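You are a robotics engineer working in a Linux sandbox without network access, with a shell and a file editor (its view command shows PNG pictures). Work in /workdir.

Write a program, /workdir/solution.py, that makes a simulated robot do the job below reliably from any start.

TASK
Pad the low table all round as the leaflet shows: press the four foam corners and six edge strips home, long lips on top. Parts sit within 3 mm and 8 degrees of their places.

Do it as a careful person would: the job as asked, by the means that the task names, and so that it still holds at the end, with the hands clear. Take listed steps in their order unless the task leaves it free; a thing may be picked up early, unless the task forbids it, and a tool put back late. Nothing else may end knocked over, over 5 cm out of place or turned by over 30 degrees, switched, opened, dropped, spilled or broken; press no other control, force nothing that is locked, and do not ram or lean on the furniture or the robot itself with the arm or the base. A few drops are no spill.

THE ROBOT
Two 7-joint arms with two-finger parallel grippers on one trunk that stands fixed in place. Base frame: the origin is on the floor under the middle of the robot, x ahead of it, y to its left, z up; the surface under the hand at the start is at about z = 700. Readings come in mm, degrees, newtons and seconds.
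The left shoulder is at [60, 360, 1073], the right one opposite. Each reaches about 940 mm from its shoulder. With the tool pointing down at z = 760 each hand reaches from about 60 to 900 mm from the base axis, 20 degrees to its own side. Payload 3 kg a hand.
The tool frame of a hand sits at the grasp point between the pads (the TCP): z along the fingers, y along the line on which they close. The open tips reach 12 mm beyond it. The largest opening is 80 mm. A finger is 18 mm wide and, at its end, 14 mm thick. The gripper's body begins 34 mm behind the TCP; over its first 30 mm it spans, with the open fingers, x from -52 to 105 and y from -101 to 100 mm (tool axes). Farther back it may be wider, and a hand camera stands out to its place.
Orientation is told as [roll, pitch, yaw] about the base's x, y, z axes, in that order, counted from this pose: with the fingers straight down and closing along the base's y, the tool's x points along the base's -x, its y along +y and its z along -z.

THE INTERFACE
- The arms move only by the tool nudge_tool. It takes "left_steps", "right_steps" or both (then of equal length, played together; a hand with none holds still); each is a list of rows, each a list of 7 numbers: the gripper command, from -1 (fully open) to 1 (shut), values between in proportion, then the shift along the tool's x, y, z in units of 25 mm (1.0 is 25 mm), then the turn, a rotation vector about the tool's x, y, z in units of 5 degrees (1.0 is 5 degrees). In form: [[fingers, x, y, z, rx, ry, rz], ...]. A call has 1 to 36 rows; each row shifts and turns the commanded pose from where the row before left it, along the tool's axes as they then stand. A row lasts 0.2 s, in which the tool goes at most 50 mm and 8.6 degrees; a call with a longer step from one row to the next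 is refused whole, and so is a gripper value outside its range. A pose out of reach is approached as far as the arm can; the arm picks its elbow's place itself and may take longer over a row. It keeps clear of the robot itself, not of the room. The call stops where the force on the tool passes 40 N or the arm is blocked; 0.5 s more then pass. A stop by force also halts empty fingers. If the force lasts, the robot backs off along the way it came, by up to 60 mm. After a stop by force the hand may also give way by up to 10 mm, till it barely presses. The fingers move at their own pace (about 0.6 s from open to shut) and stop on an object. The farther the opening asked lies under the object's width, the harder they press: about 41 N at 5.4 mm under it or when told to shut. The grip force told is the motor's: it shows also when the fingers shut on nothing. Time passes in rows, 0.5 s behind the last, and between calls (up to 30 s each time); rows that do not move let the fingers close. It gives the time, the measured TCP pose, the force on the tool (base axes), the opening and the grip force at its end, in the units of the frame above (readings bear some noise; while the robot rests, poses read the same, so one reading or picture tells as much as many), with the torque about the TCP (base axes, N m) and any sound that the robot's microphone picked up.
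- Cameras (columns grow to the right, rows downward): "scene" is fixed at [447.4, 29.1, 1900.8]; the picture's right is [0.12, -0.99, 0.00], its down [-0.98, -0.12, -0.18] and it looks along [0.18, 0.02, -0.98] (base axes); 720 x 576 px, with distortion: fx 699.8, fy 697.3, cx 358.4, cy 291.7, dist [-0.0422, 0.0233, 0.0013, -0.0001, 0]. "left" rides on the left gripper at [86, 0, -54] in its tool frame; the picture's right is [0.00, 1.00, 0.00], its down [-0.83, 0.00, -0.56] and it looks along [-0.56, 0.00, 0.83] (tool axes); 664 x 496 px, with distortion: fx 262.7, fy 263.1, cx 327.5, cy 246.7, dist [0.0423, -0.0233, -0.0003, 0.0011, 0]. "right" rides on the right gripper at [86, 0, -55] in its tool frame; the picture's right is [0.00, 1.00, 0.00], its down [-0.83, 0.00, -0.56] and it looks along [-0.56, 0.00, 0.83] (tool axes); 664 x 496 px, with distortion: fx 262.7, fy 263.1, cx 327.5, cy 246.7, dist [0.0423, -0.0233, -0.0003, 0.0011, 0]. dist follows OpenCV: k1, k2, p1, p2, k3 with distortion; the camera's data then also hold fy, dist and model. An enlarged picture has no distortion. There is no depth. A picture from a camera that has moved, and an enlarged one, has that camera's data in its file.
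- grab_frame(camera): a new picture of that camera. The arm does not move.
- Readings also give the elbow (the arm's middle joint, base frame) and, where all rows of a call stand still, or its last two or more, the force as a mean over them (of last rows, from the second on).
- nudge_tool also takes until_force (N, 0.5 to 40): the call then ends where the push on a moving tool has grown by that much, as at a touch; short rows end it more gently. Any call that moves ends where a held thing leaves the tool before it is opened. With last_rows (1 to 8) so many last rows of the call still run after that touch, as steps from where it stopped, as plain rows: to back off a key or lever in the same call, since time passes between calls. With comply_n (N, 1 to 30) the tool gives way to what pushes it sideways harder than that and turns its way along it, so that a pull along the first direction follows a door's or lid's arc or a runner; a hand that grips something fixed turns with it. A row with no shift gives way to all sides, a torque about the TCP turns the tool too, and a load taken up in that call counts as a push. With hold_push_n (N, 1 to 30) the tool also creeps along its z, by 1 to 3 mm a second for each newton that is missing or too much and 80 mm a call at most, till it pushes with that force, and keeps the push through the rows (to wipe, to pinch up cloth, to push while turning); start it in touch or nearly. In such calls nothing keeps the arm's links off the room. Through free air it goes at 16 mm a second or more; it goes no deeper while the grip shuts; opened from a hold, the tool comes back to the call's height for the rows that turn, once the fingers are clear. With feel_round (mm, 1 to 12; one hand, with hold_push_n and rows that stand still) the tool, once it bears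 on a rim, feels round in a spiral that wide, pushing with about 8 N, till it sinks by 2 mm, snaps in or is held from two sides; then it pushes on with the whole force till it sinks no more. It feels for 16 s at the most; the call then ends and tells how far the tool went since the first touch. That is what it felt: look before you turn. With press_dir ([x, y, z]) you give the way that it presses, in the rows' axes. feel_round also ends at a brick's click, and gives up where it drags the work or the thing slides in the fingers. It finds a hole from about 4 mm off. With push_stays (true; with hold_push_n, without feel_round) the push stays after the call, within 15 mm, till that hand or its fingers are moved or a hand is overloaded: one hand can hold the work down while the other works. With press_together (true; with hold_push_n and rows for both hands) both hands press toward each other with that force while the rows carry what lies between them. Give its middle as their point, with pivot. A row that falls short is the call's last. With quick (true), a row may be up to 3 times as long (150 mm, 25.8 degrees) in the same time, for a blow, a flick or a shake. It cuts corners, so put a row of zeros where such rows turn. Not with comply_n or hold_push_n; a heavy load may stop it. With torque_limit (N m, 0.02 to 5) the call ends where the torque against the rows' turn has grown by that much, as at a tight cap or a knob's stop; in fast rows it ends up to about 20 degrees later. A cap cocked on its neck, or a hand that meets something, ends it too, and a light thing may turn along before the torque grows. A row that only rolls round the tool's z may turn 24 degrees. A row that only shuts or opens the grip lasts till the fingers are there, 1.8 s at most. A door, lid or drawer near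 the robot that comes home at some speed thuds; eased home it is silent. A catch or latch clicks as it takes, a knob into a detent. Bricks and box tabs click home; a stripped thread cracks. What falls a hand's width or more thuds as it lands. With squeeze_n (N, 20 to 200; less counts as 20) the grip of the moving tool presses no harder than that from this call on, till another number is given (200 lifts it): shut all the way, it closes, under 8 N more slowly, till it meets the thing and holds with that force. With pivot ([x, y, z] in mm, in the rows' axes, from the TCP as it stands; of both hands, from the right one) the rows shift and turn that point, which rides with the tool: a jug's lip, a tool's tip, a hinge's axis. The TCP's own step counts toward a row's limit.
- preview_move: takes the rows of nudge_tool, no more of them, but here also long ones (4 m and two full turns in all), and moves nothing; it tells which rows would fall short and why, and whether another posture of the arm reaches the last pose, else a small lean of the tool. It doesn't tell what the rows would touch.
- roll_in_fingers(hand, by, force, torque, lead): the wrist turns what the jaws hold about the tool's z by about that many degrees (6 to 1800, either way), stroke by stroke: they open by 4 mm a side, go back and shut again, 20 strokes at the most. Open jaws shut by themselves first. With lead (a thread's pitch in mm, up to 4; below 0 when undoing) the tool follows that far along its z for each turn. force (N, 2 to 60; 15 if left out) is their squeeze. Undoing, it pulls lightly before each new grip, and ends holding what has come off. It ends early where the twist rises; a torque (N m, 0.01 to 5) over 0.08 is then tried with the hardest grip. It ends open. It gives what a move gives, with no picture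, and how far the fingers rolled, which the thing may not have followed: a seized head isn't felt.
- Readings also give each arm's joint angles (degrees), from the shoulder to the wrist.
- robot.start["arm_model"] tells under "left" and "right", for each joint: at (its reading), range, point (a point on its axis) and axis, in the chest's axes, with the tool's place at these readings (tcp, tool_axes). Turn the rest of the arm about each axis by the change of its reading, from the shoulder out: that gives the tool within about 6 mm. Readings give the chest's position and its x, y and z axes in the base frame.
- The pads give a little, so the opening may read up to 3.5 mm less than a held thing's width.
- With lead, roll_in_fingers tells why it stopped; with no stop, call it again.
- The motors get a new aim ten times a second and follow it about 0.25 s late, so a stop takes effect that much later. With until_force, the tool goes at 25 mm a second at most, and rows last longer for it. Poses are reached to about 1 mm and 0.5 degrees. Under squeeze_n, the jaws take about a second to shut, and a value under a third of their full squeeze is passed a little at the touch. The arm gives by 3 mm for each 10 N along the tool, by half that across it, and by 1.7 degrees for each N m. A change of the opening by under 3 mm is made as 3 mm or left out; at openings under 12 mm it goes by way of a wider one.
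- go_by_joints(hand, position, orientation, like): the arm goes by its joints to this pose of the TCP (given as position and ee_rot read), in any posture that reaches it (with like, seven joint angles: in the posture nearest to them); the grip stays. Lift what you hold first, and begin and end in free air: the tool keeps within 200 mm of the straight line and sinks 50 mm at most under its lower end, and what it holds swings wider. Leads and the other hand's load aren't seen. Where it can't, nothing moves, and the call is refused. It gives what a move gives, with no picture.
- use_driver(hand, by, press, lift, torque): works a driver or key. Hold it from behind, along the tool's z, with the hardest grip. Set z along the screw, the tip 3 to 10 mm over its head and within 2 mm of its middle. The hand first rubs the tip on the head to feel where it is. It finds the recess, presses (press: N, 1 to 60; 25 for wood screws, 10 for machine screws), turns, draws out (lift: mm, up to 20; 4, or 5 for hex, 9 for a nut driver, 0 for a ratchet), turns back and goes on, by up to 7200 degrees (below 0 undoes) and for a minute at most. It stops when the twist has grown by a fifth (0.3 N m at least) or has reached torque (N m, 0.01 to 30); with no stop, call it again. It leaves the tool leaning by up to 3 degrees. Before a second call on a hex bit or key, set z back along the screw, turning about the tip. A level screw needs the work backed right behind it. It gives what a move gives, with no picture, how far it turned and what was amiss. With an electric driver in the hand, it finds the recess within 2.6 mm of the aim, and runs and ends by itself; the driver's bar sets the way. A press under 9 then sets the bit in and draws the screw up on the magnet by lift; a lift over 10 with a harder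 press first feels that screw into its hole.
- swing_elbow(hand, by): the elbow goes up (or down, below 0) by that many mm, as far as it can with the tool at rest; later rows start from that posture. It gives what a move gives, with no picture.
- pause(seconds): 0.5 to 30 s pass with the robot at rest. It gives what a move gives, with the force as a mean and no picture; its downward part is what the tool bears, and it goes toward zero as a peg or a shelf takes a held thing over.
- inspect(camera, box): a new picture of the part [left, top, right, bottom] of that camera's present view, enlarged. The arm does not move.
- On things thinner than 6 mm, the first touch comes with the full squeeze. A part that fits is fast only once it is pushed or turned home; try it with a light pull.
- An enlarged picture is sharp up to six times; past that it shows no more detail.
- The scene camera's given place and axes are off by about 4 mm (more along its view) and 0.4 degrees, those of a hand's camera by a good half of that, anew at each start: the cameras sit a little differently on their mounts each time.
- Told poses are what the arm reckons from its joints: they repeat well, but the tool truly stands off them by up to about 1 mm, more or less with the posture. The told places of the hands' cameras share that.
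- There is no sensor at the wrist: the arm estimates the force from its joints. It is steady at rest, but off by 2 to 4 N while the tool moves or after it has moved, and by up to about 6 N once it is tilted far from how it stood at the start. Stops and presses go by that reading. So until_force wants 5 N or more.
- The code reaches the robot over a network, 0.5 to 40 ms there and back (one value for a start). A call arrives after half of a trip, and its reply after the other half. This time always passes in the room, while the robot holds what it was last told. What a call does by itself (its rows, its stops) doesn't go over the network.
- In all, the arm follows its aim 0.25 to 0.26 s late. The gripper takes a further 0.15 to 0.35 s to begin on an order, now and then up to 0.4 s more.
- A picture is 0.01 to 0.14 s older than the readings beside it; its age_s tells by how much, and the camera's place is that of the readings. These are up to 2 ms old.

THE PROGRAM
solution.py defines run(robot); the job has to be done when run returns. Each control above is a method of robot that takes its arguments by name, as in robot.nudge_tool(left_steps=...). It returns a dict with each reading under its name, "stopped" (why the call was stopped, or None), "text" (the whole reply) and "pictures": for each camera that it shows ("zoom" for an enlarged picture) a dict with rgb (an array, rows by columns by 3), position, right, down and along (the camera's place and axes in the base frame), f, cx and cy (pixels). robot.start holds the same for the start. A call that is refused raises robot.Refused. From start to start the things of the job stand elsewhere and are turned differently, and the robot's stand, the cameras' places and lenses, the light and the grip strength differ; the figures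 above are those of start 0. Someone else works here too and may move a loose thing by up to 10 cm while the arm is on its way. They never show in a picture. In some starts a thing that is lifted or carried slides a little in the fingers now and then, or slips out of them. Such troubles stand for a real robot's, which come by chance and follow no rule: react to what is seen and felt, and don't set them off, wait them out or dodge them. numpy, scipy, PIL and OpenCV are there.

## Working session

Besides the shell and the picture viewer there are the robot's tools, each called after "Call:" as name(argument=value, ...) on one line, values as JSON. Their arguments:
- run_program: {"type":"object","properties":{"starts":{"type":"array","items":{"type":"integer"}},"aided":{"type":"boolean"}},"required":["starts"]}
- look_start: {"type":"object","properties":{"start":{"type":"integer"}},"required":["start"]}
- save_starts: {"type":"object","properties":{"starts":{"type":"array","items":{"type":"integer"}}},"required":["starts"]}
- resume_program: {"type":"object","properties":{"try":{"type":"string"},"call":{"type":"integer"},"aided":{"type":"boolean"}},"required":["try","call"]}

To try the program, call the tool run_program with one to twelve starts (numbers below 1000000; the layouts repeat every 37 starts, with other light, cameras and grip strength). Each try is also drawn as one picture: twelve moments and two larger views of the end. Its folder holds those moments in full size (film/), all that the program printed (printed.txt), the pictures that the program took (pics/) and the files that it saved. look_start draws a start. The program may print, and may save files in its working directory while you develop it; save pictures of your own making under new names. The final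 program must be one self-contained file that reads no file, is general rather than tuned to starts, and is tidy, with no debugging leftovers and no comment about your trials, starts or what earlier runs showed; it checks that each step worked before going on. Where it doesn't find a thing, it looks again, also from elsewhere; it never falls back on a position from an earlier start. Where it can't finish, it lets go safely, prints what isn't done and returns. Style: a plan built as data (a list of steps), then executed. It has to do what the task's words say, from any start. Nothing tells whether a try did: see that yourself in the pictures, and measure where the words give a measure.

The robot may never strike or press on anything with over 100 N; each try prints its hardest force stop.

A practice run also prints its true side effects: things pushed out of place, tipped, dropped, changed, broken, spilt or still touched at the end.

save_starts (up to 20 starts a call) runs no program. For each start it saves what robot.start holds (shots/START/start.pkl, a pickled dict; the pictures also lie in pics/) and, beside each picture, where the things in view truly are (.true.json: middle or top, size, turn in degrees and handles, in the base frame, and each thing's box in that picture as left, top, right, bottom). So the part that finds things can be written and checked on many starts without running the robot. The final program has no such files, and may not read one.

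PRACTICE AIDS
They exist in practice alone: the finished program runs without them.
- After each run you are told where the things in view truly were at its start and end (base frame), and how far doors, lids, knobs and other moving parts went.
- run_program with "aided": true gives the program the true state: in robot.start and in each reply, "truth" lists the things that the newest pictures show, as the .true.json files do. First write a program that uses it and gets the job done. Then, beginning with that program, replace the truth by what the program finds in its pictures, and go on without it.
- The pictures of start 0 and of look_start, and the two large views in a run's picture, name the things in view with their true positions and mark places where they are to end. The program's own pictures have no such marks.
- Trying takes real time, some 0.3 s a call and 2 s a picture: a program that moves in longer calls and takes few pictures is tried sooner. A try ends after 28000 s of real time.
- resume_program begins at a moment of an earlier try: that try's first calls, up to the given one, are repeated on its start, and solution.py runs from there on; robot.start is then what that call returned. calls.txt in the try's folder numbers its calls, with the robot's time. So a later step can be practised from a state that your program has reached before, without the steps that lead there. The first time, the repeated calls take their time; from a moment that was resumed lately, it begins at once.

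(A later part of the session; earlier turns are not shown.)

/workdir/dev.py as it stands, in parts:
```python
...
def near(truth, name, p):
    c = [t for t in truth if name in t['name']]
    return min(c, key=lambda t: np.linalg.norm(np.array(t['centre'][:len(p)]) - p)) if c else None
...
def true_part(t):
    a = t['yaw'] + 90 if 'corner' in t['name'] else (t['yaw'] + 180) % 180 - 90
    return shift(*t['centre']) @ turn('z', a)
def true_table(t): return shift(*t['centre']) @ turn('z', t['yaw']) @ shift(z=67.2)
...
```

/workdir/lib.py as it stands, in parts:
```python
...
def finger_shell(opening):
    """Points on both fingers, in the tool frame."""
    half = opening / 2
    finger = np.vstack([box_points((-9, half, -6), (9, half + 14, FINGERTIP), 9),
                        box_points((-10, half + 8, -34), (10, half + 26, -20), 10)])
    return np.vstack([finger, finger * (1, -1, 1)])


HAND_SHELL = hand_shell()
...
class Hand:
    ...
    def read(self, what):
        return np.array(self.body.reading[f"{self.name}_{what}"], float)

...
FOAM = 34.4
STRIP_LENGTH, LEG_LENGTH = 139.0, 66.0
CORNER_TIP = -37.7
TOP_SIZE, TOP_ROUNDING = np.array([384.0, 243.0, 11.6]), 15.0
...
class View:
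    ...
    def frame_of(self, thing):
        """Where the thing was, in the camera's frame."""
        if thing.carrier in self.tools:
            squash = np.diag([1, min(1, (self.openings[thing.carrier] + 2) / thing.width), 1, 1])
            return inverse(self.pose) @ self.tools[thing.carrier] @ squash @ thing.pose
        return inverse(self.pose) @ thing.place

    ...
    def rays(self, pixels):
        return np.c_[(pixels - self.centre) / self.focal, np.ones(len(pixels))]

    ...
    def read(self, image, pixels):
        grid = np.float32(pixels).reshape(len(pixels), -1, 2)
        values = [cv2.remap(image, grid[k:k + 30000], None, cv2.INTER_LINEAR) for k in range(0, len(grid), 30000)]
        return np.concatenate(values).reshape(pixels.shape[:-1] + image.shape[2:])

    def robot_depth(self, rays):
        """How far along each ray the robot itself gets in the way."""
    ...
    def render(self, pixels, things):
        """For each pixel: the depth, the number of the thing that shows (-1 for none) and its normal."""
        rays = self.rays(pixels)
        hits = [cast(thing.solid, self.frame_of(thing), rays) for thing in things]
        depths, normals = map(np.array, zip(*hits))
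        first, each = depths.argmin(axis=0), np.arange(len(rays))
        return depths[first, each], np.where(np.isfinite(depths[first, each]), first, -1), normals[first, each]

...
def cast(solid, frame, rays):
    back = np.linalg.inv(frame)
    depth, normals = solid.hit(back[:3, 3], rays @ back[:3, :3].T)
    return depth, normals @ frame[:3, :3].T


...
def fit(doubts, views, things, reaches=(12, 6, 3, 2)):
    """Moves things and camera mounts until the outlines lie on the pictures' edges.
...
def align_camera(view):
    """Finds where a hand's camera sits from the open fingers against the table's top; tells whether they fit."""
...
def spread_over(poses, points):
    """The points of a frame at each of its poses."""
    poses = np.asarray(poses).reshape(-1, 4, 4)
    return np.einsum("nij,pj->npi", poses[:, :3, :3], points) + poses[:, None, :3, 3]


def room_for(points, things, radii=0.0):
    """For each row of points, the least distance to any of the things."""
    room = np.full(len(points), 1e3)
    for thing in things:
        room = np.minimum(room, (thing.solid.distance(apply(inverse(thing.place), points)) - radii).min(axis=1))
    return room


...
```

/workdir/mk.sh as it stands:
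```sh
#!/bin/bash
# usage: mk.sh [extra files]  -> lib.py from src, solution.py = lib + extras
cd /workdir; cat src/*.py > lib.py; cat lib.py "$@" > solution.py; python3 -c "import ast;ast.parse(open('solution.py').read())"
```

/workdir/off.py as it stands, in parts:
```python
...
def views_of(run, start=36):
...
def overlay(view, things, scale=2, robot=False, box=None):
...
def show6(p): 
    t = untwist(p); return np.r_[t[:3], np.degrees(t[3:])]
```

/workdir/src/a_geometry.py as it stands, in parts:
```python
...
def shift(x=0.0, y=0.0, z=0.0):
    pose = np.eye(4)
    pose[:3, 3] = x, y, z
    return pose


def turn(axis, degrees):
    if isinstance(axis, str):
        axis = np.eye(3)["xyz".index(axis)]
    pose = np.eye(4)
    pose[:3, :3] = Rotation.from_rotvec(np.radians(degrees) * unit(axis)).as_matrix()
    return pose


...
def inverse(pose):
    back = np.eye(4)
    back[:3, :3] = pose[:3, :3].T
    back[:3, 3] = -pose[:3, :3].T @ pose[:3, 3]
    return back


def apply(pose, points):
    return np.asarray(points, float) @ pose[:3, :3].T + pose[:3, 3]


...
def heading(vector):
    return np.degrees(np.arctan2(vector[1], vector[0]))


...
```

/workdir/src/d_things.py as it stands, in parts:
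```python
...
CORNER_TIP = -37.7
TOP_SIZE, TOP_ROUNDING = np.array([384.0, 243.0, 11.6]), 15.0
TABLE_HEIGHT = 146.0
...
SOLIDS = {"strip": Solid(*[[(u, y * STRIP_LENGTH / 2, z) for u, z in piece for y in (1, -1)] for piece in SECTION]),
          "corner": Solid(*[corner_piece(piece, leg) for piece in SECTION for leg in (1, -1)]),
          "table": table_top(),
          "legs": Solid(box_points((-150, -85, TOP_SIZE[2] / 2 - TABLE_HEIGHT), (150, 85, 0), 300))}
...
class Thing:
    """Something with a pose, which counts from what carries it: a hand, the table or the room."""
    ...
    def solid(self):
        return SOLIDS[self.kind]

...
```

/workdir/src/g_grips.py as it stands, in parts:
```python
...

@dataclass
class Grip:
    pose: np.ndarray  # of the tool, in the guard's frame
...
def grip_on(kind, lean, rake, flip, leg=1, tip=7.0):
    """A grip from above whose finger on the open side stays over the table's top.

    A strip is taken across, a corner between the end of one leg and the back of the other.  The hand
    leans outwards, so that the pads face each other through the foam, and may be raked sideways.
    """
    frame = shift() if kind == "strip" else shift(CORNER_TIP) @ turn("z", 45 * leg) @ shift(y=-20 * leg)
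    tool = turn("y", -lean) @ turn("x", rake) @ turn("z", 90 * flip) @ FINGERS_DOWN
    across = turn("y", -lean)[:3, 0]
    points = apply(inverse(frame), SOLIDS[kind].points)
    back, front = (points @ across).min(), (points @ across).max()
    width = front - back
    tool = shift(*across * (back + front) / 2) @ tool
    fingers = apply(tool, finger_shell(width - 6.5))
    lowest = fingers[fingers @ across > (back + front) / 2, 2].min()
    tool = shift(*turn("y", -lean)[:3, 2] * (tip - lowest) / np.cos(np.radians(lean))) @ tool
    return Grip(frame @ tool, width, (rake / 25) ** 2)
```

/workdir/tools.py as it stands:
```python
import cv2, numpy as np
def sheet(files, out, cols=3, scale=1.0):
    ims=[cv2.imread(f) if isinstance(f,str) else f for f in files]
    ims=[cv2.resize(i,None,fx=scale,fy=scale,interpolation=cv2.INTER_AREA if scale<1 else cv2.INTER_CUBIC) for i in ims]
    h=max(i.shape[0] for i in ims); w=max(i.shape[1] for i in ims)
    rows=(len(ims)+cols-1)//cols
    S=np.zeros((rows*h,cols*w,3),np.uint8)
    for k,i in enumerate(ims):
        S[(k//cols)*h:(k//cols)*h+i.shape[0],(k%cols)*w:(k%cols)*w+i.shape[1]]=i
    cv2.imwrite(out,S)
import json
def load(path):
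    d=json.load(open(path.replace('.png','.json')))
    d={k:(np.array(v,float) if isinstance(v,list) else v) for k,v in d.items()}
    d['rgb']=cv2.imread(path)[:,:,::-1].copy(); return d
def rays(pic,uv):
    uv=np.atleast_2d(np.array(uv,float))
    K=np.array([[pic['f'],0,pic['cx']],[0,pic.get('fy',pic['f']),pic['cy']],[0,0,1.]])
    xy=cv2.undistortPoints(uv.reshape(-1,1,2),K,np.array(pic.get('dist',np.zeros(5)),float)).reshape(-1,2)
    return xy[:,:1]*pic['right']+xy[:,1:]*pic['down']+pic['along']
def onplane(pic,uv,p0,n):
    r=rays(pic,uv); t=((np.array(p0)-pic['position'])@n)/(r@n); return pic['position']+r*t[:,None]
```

View /workdir/pics/a.png

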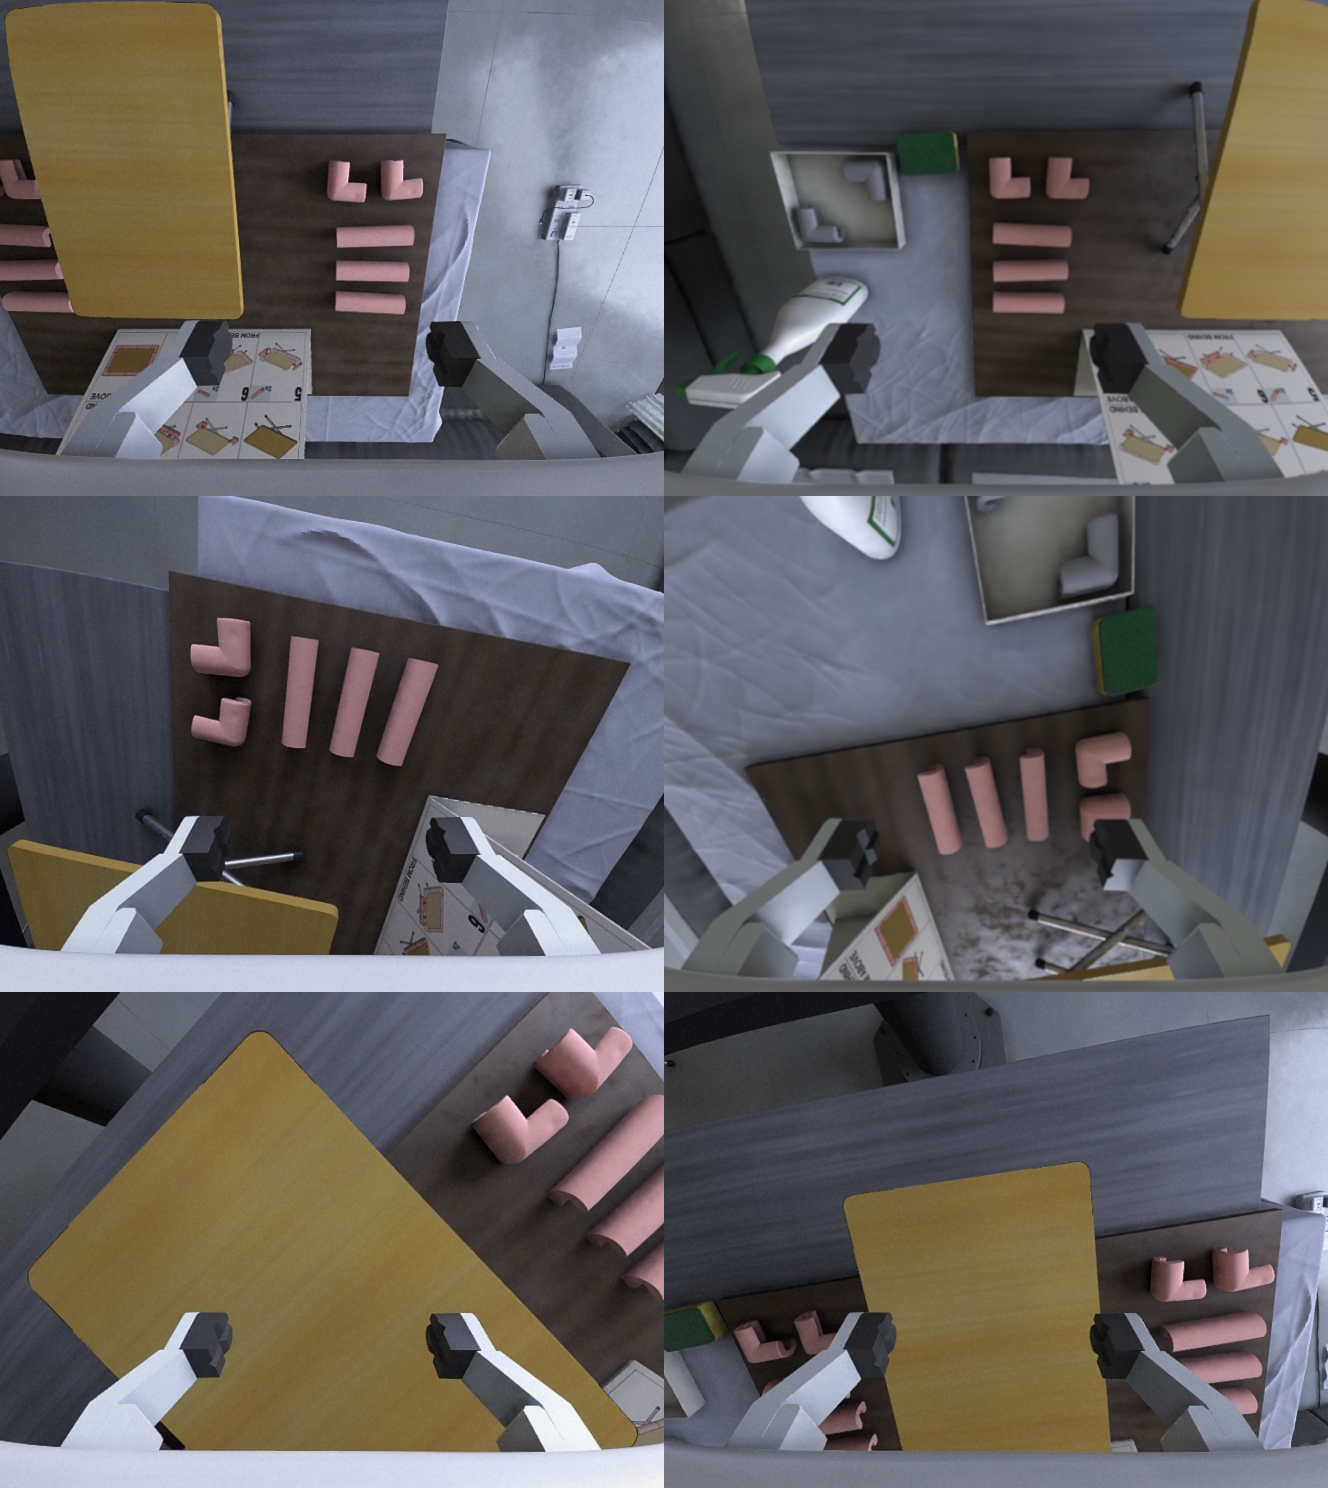

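```bash
cd /workdir && sed -i 's/np.array(\[384.0, 243.0, 11.6\]), 15.0/np.array([391.0, 250.5, 11.6]), 13.0/' src/d_things.py && cat > src/ee_search.py <<'E'


# ---------------------------------------------------------------- searching

CELL = 4.0
CELLS = np.stack(np.meshgrid(np.arange(220, 1040, CELL), np.arange(-680, 760, CELL), indexing="ij"), axis=-1)


def from_above(views, colour, level, things):
    """A map of a level plane: 1 where the pictures show the colour, -1 where they do not, 0 where it is hidden."""
    cells = np.c_[CELLS.reshape(-1, 2), np.full(CELLS[..., 0].size, level)]
    votes, voters = np.zeros(len(cells)), np.zeros(len(cells))
    for view in views:
        seen = apply(inverse(view.pose), cells)
        pixels = view.pixels(seen)
        shown = np.flatnonzero(view.inside(pixels) & (seen[:, 2] > 50))
        shown = shown[view.robot_depth(view.rays(pixels[shown])) > seen[shown, 2]]
        if things:
            shown = shown[view.render(pixels[shown], things)[0] > seen[shown, 2] + 20]
        weight = 1 / seen[shown, 2] ** 2
        votes[shown] += weight * (2 * view.read(view.colours[colour], pixels[shown]) - 1)
        voters[shown] += weight
    return np.float32(votes / np.maximum(voters, 1e-12)).reshape(CELLS.shape[:2])


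def best_match(chart, solid, rest, level):
    """Where on the map the outline of a solid, resting like this, fits best, and how well (1 at most)."""
    size = int(np.linalg.norm(solid.high) / CELL) + 6
    cells = CELL * (np.mgrid[-size:size + 1, -size:size + 1].reshape(2, -1).T)
    best = -np.inf, None
    for yaw in np.arange(0, 360, 180 / size):
        pose = turn("z", yaw) @ rest
        depth = cast(solid, shift(z=1e4) @ pose, np.c_[cells / 1e4, np.ones(len(cells))])[0]
        inside = np.float32(np.isfinite(depth)).reshape(2 * size + 1, -1)
        around = cv2.dilate(inside, np.ones((9, 9))) - cv2.dilate(inside, np.ones((3, 3)))
        scores = cv2.filter2D(chart, -1, 0.6 * inside / inside.sum() - 0.4 * around / around.sum())
        spot = np.unravel_index(scores.argmax(), scores.shape)
        if scores[spot] > best[0]:
            best = scores[spot], shift(*CELLS[spot], level) @ pose
    return best
E
./mk.sh && cat > t10.py <<'E'
from off import *
import time
np.set_printoptions(precision=1)
for s in (0,2,12,28,30,33):
    S,b,cams=views_of(f'runs/018_start{s}',s)
    T=[t for sh in S for t in sh['reading']['truth']]; T=list({(t['name'],tuple(t['centre'])):t for t in T}.values())
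    tt=near(T,'table',[600,0])
    A=[sh['view'] for sh in S if sh['tag']=='A']
    t0=time.time()
    ch=from_above(A,'yellow',850,[]); t1=time.time()
    sc,p=best_match(ch,SOLIDS['table'],shift(),850); t2=time.time()
    tb=Thing('table',p); r=fit({tb:[30,30,30,8,8,8]},A,[tb],(25,12,6,3))
    tr=true_table(tt); 
    if tr[:3,0]@tb.pose[:3,0]<0: tr=tr@turn('z',180)
    print(s,'table',round(float(sc),2),r,show6(inverse(tr)@tb.pose),tt['tilt'],np.round([t1-t0,t2-t1],2))
    for sh in S:
        if sh['tag']=='F0': align_camera(sh['view'])
    V=[sh['view'] for sh in S if sh['tag'] in('A','F0')]
    r=fit({tb:[30,30,30,8,8,8],cams['left']:[.3]*6,cams['right']:[.3]*6},V,[tb],(12,6,3,2)); print('  ',r,show6(inverse(tr)@tb.pose))
    things=[tb]; charts=[]
    for k in range(11):
        t0=time.time()
        ch=from_above(A,'pink',725,things); charts.append(ch); t1=time.time()
        (sc,p),kind=max(((best_match(ch,SOLIDS[k],shift(),730),k) for k in('strip','corner')),key=lambda x:x[0][0]); t2=time.time()
        g=Thing(kind,p); things.append(g); r=fit({g:[15,15,15,3,3,15]},V,things,(8,4,2))
        t=near(T,kind,g.pose[:3,3])
        print('    ',kind,round(float(sc),2),round(r[0],2),r[1],show6(inverse(true_part(t))@g.pose),np.round([t1-t0,t2-t1,time.time()-t2],2))
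    if s==0: cv2.imwrite('pics/a.png',cv2.resize(np.uint8(np.vstack([charts[0],charts[-1]])*127+127),None,fx=2,fy=2))
E
python3 t10.py
```

```text
0 table 0.79 (0.9548872180451128, 254) [-3.2  2.5 -1.6  0.5 -3.2 -0.5] 3 [0.1 0.9]
   (0.9512635379061372, 527) [-3.8 -0.4  1.8 -0.  -3.2 -0.5]
     corner 0.93 0.81 95 [ 0.7  0.3  2.  -0.8 -0.3  0.2] [0.1 0.3 0. ]
     corner 0.86 0.71 85 [-0.2  0.1  2.2 -1.   0.7  0. ] [0.1 0.4 0. ]
     corner 0.86 0.78 88 [-1.4  0.   1.5  1.4 -0.8  0.1] [0.1 0.3 0. ]
     corner 0.86 0.83 85 [-1.7  0.8  2.6  0.8 -0.1 -0. ] [0.1 0.3 0. ]
     strip 0.82 0.97 99 [-0.8 -0.1  2.6 -0.5 -0.  -0.5] [0.1 0.3 0. ]
     strip 0.75 0.98 97 [-1.2  0.6  2.5 -0.4 -0.3 -0.8] [0.2 0.3 0. ]
     strip 0.73 0.92 99 [-0.1 -1.9  2.8 -0.4 -0.1 -0.4] [0.1 0.3 0. ]
     corner 0.7 0.22 16 [-169.2 -165.9   -1.4    0.1   -0.2 -153.5] [0.2 0.3 0. ]
     corner 0.71 0.44 23 [-163.6 -179.6   -1.2    0.3   -0.1 -173. ] [0.1 0.3 0. ]
     corner 0.7 0.23 7 [-182.5 -154.5  -11.8   -0.     0.3 -137.1] [0.2 0.3 0. ]
     corner 0.69 0.18 10 [-133.3 -193.8   -4.7   -0.2    0.2 -134.9] [0.2 0.3 0. ]
2 table 0.95 (0.9540636042402827, 270) [ 1.2  2.6  4.   0.2  0.2 -0.3] 0 [0.1 0.9]
   (0.9194395796847635, 525) [ 0.6 -0.8  0.9 -0.3  0.2  0.1]
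     corner 0.96 0.85 55 [-3.7  0.3 -0.7  0.7  0.5 -0.3] [0.1 0.3 0. ]
     corner 0.95 0.81 47 [-1.4 -0.1 -0.3  0.3  0.4  0.1] [0.1 0.3 0. ]
     corner 0.93 0.87 54 [-0.9  0.5  2.8 -0.3  0.2  0.3] [0.1 0.3 0. ]
     corner 0.93 0.82 58 [-4.1 -0.8 -2.  -0.1  0.1 -0.1] [0.1 0.3 0. ]
     strip 0.9 0.98 100 [ 0.3 -0.   0.8 -0.2 -0.8  0.1] [0.1 0.3 0. ]
     strip 0.9 0.96 102 [ 2.6 -2.6  0.3  1.2  1.3  0.4] [0.1 0.4 0. ]
     strip 0.85 0.97 111 [ 1.9 -2.2  2.2  1.8  1.   0.8] [0.1 0.3 0. ]
     strip 0.84 0.98 114 [ 0.   0.   1.7 -0.6  0.1 -0.1] [0.2 0.3 0. ]
     strip 0.82 0.97 69 [ 3.1 -3.   1.1 -0.2  0.2 -0. ] [0.2 0.3 0. ]
     strip 0.74 1.0 76 [ 0.1  0.1  1.8 -0.2 -0.3 -0.1] [0.2 0.3 0. ]
     corner 0.44 0.6 3 [-4.3 -4.7 -4.8 -0.   0.   7.3] [0.2 0.3 0. ]
12 table 0.86 (0.898876404494382, 240) [ 4.3  3.4  1.7 -5.7  2.2  0.3] 5 [0.1 0.9]
   (0.9467889908256881, 516) [ 3.2  6.2  0.8 -4.6  2.7  0.3]
     strip 0.96 0.96 126 [ 0.3 -0.8  0.8  0.1 -0.1 -0.1] [0.1 0.3 0. ]
     corner 0.95 0.85 94 [-1.1  0.7  0.8  1.5 -0.8 -0.3] [0.1 0.3 0. ]
     strip 0.91 0.99 80 [ 1.3 -0.9 -0.2 -0.5  0.2 -0.5] [0.1 0.3 0. ]
     strip 0.88 0.95 105 [-0.1 -0.6  2.8 -0.9  0.  -0.7] [0.1 0.3 0. ]
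     strip 0.87 0.91 156 [ 0.2 -0.8  2.3 -0.2  0.4 -0.1] [0.1 0.3 0. ]
     strip 0.87 0.88 101 [-0.1 -1.4  2.1  0.8 -0.7  0.1] [0.1 0.3 0. ]
     strip 0.86 0.99 82 [ 0.4 -1.6  1.6  0.1 -0.3 -0.2] [0.1 0.3 0. ]
     corner 0.86 0.83 95 [-2.3  1.5  2.5  1.2 -0.3  0.1] [0.1 0.3 0. ]
     corner 0.78 0.74 75 [-1.   0.6  2.3  0.2 -0.6 -0.2] [0.2 0.3 0. ]
     corner 0.75 0.89 140 [-2.2  0.5  1.1  0.3  0.5 -0.5] [0.2 0.3 0.1]
     corner 0.38 0.95 20 [-4.4  0.8 -1.1  0.1  0.3  1.2] [0.2 0.3 0.1]
28 table 0.77 (0.6237288135593221, 184) [-5.3  8.9 -0.9 -6.6  0.8 -0.5] 6 [0.1 0.9]
   (0.9001721170395869, 523) [-0.9  7.5  0.  -6.1  0.3 -0.1]
     corner 0.94 0.81 86 [-0.6  1.3 -0.2 -0.7  0.7  0.1] [0.1 0.3 0. ]
     strip 0.92 0.99 67 [-0.9 -1.1  2.   0.7 -0.7  0.2] [0.1 0.3 0. ]
     corner 0.89 0.92 58 [-1.2  0.5  0.1  0.3  0.4 -0.4] [0.1 0.3 0. ]
     corner 0.89 0.79 82 [-0.6  0.6  0.5  1.  -0.  -0.1] [0.1 0.3 0. ]
     strip 0.88 1.0 67 [ 0.3 -1.7 -0.8  1.1  0.7  0.4] [0.1 0.3 0. ]
     strip 0.86 0.97 63 [-1.9 -1.8  3.2  0.8 -0.6  0.5] [0.1 0.3 0. ]
     strip 0.79 0.94 62 [-0.  -1.7  0.8  0.2  0.1 -0.4] [0.2 0.3 0. ]
     strip 0.78 0.96 52 [-1.4 -1.3  1.7 -0.6 -0.3  0.1] [0.1 0.3 0. ]
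     corner 0.74 0.84 81 [-1.6  1.7  1.6  1.  -0.1 -0.1] [0.2 0.3 0. ]
     strip 0.74 0.89 80 [ 0.6 -1.6 -0.5 -0.1 -0.6  0.4] [0.1 0.3 0. ]
     corner 0.43 0.89 47 [-0.   1.1  0.9 -0.9 -0.   0.7] [0.2 0.3 0. ]
30 table 0.84 (0.7, 175) [-0.6 -3.3  2.8  3.   1.4 -0.6] 0 [0.1 0.9]
   (0.9898477157360406, 390) [-1.4 -0.1 -0.1 -0.3  0.1 -0. ]
     corner 0.91 0.96 94 [ 0.6  0.8 -1.6  1.  -0.1 -0.4] [0.1 0.3 0. ]
     corner 0.9 0.81 87 [-0.2  1.2 -1.   0.6  0.5 -0.4] [0.1 0.3 0. ]
     strip 0.88 0.95 122 [-1.8 -0.4  0.2 -2.   0.5 -0.9] [0.1 0.3 0. ]
     strip 0.87 0.92 85 [-3.5  0.7  3.2 -0.2  0.  -0.3] [0.1 0.3 0. ]
     strip 0.83 0.94 85 [-4.1  1.1  2.8 -0.2  0.  -0.2] [0.1 0.3 0. ]
     strip 0.82 0.95 109 [-0.6  1.1 -2.2 -2.1 -0.  -1.2] [0.1 0.3 0. ]
     corner 0.82 0.88 70 [ 1.9  0.6  3.4  0.6 -0.3 -0.6] [0.1 0.3 0. ]
     corner 0.79 0.79 49 [ 3.7 -0.6  1.7  0.7  0.  -0. ] [0.2 0.3 0. ]
     strip 0.79 0.96 88 [-5.2  0.9  2.8 -0.2 -0.3 -0. ] [0.1 0.3 0. ]
     strip 0.76 0.53 69 [  4.5   1.4  -3.5  -0.4   2.3 178.9] [0.2 0.3 0. ]
     strip 0.47 0.95 94 [-0.6 -0.8 -2.3 -0.5 -0.7 -0.4] [0.2 0.3 0. ]
33 table 0.92 (0.7774086378737541, 234) [-2.9  1.3  0.5  1.1  0.   0.2] 0 [0.1 0.9]
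   (0.8490878938640133, 512) [0.1 0.8 0.9 0.3 0.  0.3]
     corner 0.97 0.86 96 [-1.3  1.3  1.  -0.2 -0.1 -0.3] [0.1 0.3 0. ]
     corner 0.94 0.91 109 [-1.8  0.7  1.1 -0.2  0.1 -0.3] [0.1 0.3 0. ]
     corner 0.93 0.87 105 [-1.8  0.8  1.3  0.9  1.  -0.1] [0.1 0.3 0. ]
     corner 0.92 0.79 48 [-1.   0.6  1.   0.4 -0.4 -0.9] [0.1 0.3 0. ]
     strip 0.92 0.99 137 [-0.  -1.2  2.  -0.1  0.4 -0. ] [0.1 0.3 0. ]
     strip 0.87 0.94 152 [ 0.  -2.   0.8 -0.  -0.3 -0.2] [0.1 0.3 0. ]
     strip 0.87 0.98 123 [-0.2 -0.6  2.1 -0.1  0.2 -0. ] [0.1 0.3 0. ]
     strip 0.83 0.98 99 [ 0.1 -1.3  1.7 -0.3 -0.4 -0.3] [0.1 0.3 0. ]
     strip 0.8 0.95 93 [ 0.2 -2.3  0.6 -0.3  0.8 -0.4] [0.2 0.3 0. ]
     strip 0.76 0.99 99 [-0.2 -2.9  1.6  0.3  0.2 -0.5] [0.2 0.3 0. ]
     corner 0.42 0.73 32 [-1.2  1.5  1.3 -0.1  0.2 -0.4] [0.2 0.3 0.1]
```

View /workdir/pics/a.png

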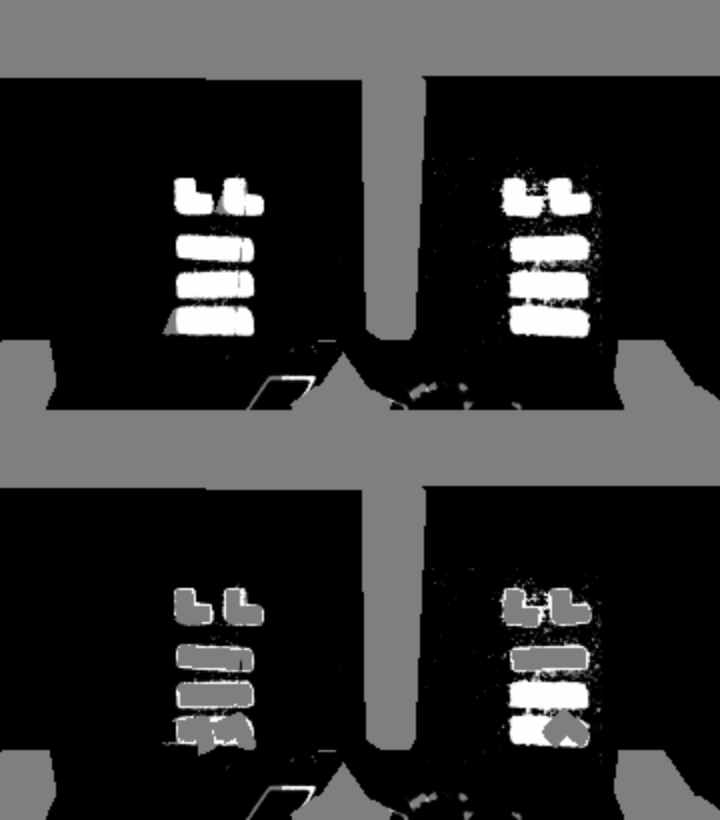

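```bash
cd /workdir && cat > t11.py <<'E'
from off import *
np.set_printoptions(precision=1)
ims=[]
for run,s in (('runs/017_start73',36),('runs/017_start110',36)):
    S,b,cams=views_of(run,s)
    for k,sh in enumerate(S):
        if sh['tag']=='high':
            T=sh['reading']['truth']; p=sh['part']
            gs=[Thing('corner' if 'corner' in t['name'] else 'strip',true_part(t)) for t in T if 'foam' in t['name'] and t['centre'][2]<800]
            g=min(gs,key=lambda g:np.linalg.norm(g.pose[:3,3]-p[:3,3])); tb=Thing('table',true_table(near(T,'table',[600,0])))
            V=[sh['view'],S[k+1]['view']]
            r=fit({g:[10,10,10,5,5,10]},V,gs+[tb],(12,6,3,2))
            print(run[-4:],sh['cam'],g.kind,np.round(r,2),show6(inverse(p)@g.pose))
            for v in V:
                c=v.pixels(apply(v.frame_of(g),[0,0,0])).astype(int); c=np.clip(c,[110,110],[550,385])
                ims.append(overlay(v,[g],2,box=[c[0]-110,c[1]-110,c[0]+110,c[1]+110]))
sheet(ims[:12],'pics/a.png',4,0.9)
E
python3 t11.py
```

```text
rt73 left corner [  0.8 156. ] [-1.9 -1.4  0.6  1.4 -0.5 -0.6]
rt73 right corner [  1. 171.] [-0.6 -1.3 -1.4  0.7  2.1 -0.3]
rt73 left strip [  1. 211.] [ 2.   1.2  4.3  0.4 -1.5  0. ]
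t110 left corner [  0.9 175. ] [-4.2  1.6  0.2  0.5  0.6 -0.3]
t110 right corner [  1. 169.] [-2.9 -0.8  1.3  0.6  0.4 -0. ]
t110 left strip [  1. 209.] [ 0.8 -3.   0.8 -0.1  1.1 -0.1]
```

View /workdir/pics/a.png

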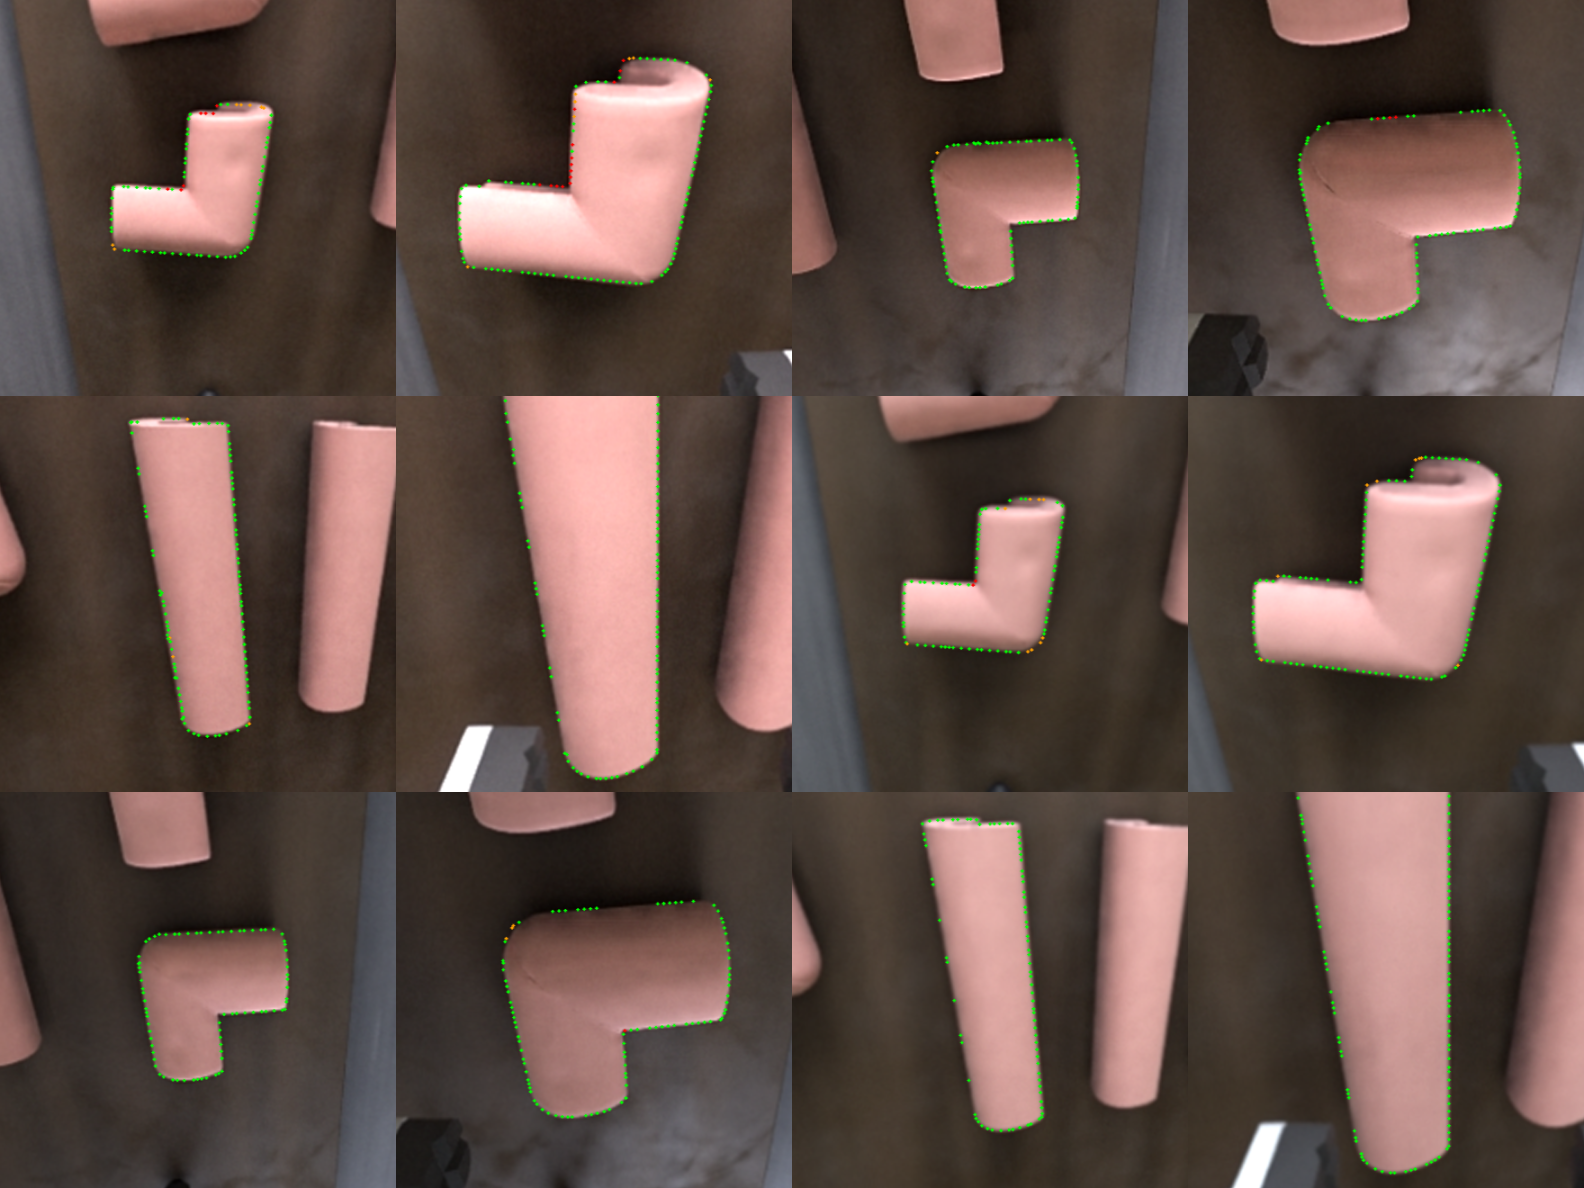

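```bash
cd /workdir && python3 - <<'E'
import re
s=open('src/g_grips.py').read()
s=s.replace("    return Grip(frame @ tool, width, (rake / 25) ** 2)\n","""    return Grip(frame @ tool, width, (rake / 30) ** 2 + ((lean - BEST_LEAN[kind]) / 15) ** 2)


GRIPS = {"strip": [grip_on("strip", lean, rake * flip, flip)
                   for lean in (14, 20, 28) for rake in (-10, 0, 15, 30) for flip in (1, -1)],
         "corner": [grip_on("corner", 9, rake * flip, flip, leg)
                    for rake in (-10, 0, 15, 30) for flip in (1, -1) for leg in (1, -1)]}


@dataclass(eq=False)
class Seat:
    name: str
    kind: str
    pose: np.ndarray  # of the guard, in the table's frame

    def at(self, table, out=0.0, up=0.0):
        return table.pose @ self.pose @ shift(-out, 0, up)


def leaflet():
    \"\"\"The seats in the leaflet's order.\"\"\"
    x, y = TOP_SIZE[:2] / 2 - 6.0
    inset = -CORNER_TIP / np.sqrt(2) - FOAM / 2
    ends = (("one", 1), ("the other", -1))

    def corners(title, side):
        return [Seat(f"{name} corner of the {title} long side", "corner",
                     shift(end * (x - inset), side * (y - inset)) @ turn("z", heading((-end, -side))))
                for name, end in ends]

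    def long_strips(title, side):
        return [Seat(f"{name} strip of the {title} long side", "strip",
                     shift(end * (STRIP_LENGTH / 2 + 0.4), side * y) @ turn("z", -90 * side)) for name, end in ends]

    short_strips = [Seat(f"the strip of {name} short side", "strip", shift(end * x) @ turn("z", 90 + 90 * end))
                    for name, end in ends]
    return (corners("first", -1) + long_strips("first", -1) + corners("second", 1) + short_strips
            + long_strips("second", 1))
""")
s=s.replace("@dataclass\nclass Grip","BEST_LEAN = {\"strip\": 20, \"corner\": 9}\n\n\n@dataclass(eq=False)\nclass Grip")
open('src/g_grips.py','w').write(s)
E
./mk.sh; python3 - <<'E'
from off import *
for k in GRIPS:
    for g in GRIPS[k][:8]:
        cam=apply(g.pose,(86,0,-54)); 
        print(k,round(g.width,1),round(g.cost,2),g.pose[:3,3],'z',g.pose[:3,2]*100,'cam',cam,'own',round(room_for(spread_over(g.pose,HAND_SHELL),[Thing(k,shift())])[0],1),'low',apply(g.pose,HAND_SHELL)[:,2].min().round(1),apply(g.pose,finger_shell(min(80,g.width+14)))[:,2].min().round(1))
E
```

```text
strip 37.0 0.27 [-3.4  0.  16.3] z [ 23.8 -17.4 -95.6] cam [-19.9 -75.3  82.4] own 26.9 low 21.7 -6.2
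strip 37.0 0.27 [-3.4  0.  16.3] z [ 23.8  17.4 -95.6] cam [-19.9  75.3  82.4] own 26.9 low 21.7 -6.2
strip 37.0 0.16 [-3.1  0.  15. ] z [ 24.2   0.  -97. ] cam [-16.1 -86.   67.3] own 28.4 low 23.3 -6.2
strip 37.0 0.16 [-3.1  0.  15. ] z [ 24.2  -0.  -97. ] cam [-16.1  86.   67.3] own 28.4 low 23.3 -6.2
strip 37.0 0.41 [-3.5  0.  16.8] z [ 23.4  25.9 -93.7] cam [-10.8 -97.   45.8] own 15.3 low 18.4 -6.2
strip 37.0 0.41 [-3.5  0.  16.8] z [ 23.4 -25.9 -93.7] cam [-10.8  97.   45.8] own 15.3 low 18.4 -6.2
strip 37.0 1.16 [-3.8  0.  17.8] z [ 21.  50. -84.] cam [  -4.7 -101.5   21.4] own 6.4 low -8.5 -6.2
strip 37.0 1.16 [-3.8  0.  17.8] z [ 21. -50. -84.] cam [ -4.7 101.5  21.4] own 6.4 low -8.5 -6.2
corner 68.3 0.11 [-1.1  8.3 15.4] z [ 23.2  -1.4 -97.3] cam [ 44.6 -52.5  82.7] own 24.9 low 30.1 -6.3
corner 68.3 0.11 [-1.1 -8.3 15.4] z [ -1.4 -23.2 -97.3] cam [-61.9 -54.   82.7] own 20.0 low 30.1 -6.3
corner 68.3 0.11 [-1.1  8.3 15.4] z [ -1.4  23.2 -97.3] cam [-61.9  54.   82.7] own 20.0 low 30.1 -6.3
corner 68.3 0.11 [-1.1 -8.3 15.4] z [ 23.2   1.4 -97.3] cam [44.6 52.5 82.7] own 24.9 low 30.1 -6.3
corner 68.3 0.0 [-1.   8.4 14. ] z [ 11.1  11.1 -98.8] cam [ 53.9 -58.4  67.4] own 21.4 low 31.6 -6.3
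corner 68.3 0.0 [-1.  -8.4 14. ] z [ 11.1 -11.1 -98.8] cam [-67.8 -63.3  67.4] own 21.4 low 31.6 -6.3
corner 68.3 0.0 [-1.   8.4 14. ] z [ 11.1  11.1 -98.8] cam [-67.8  63.3  67.4] own 21.4 low 31.6 -6.3
corner 68.3 0.0 [-1.  -8.4 14. ] z [ 11.1 -11.1 -98.8] cam [53.9 58.4 67.4] own 21.4 low 31.6 -6.3
```

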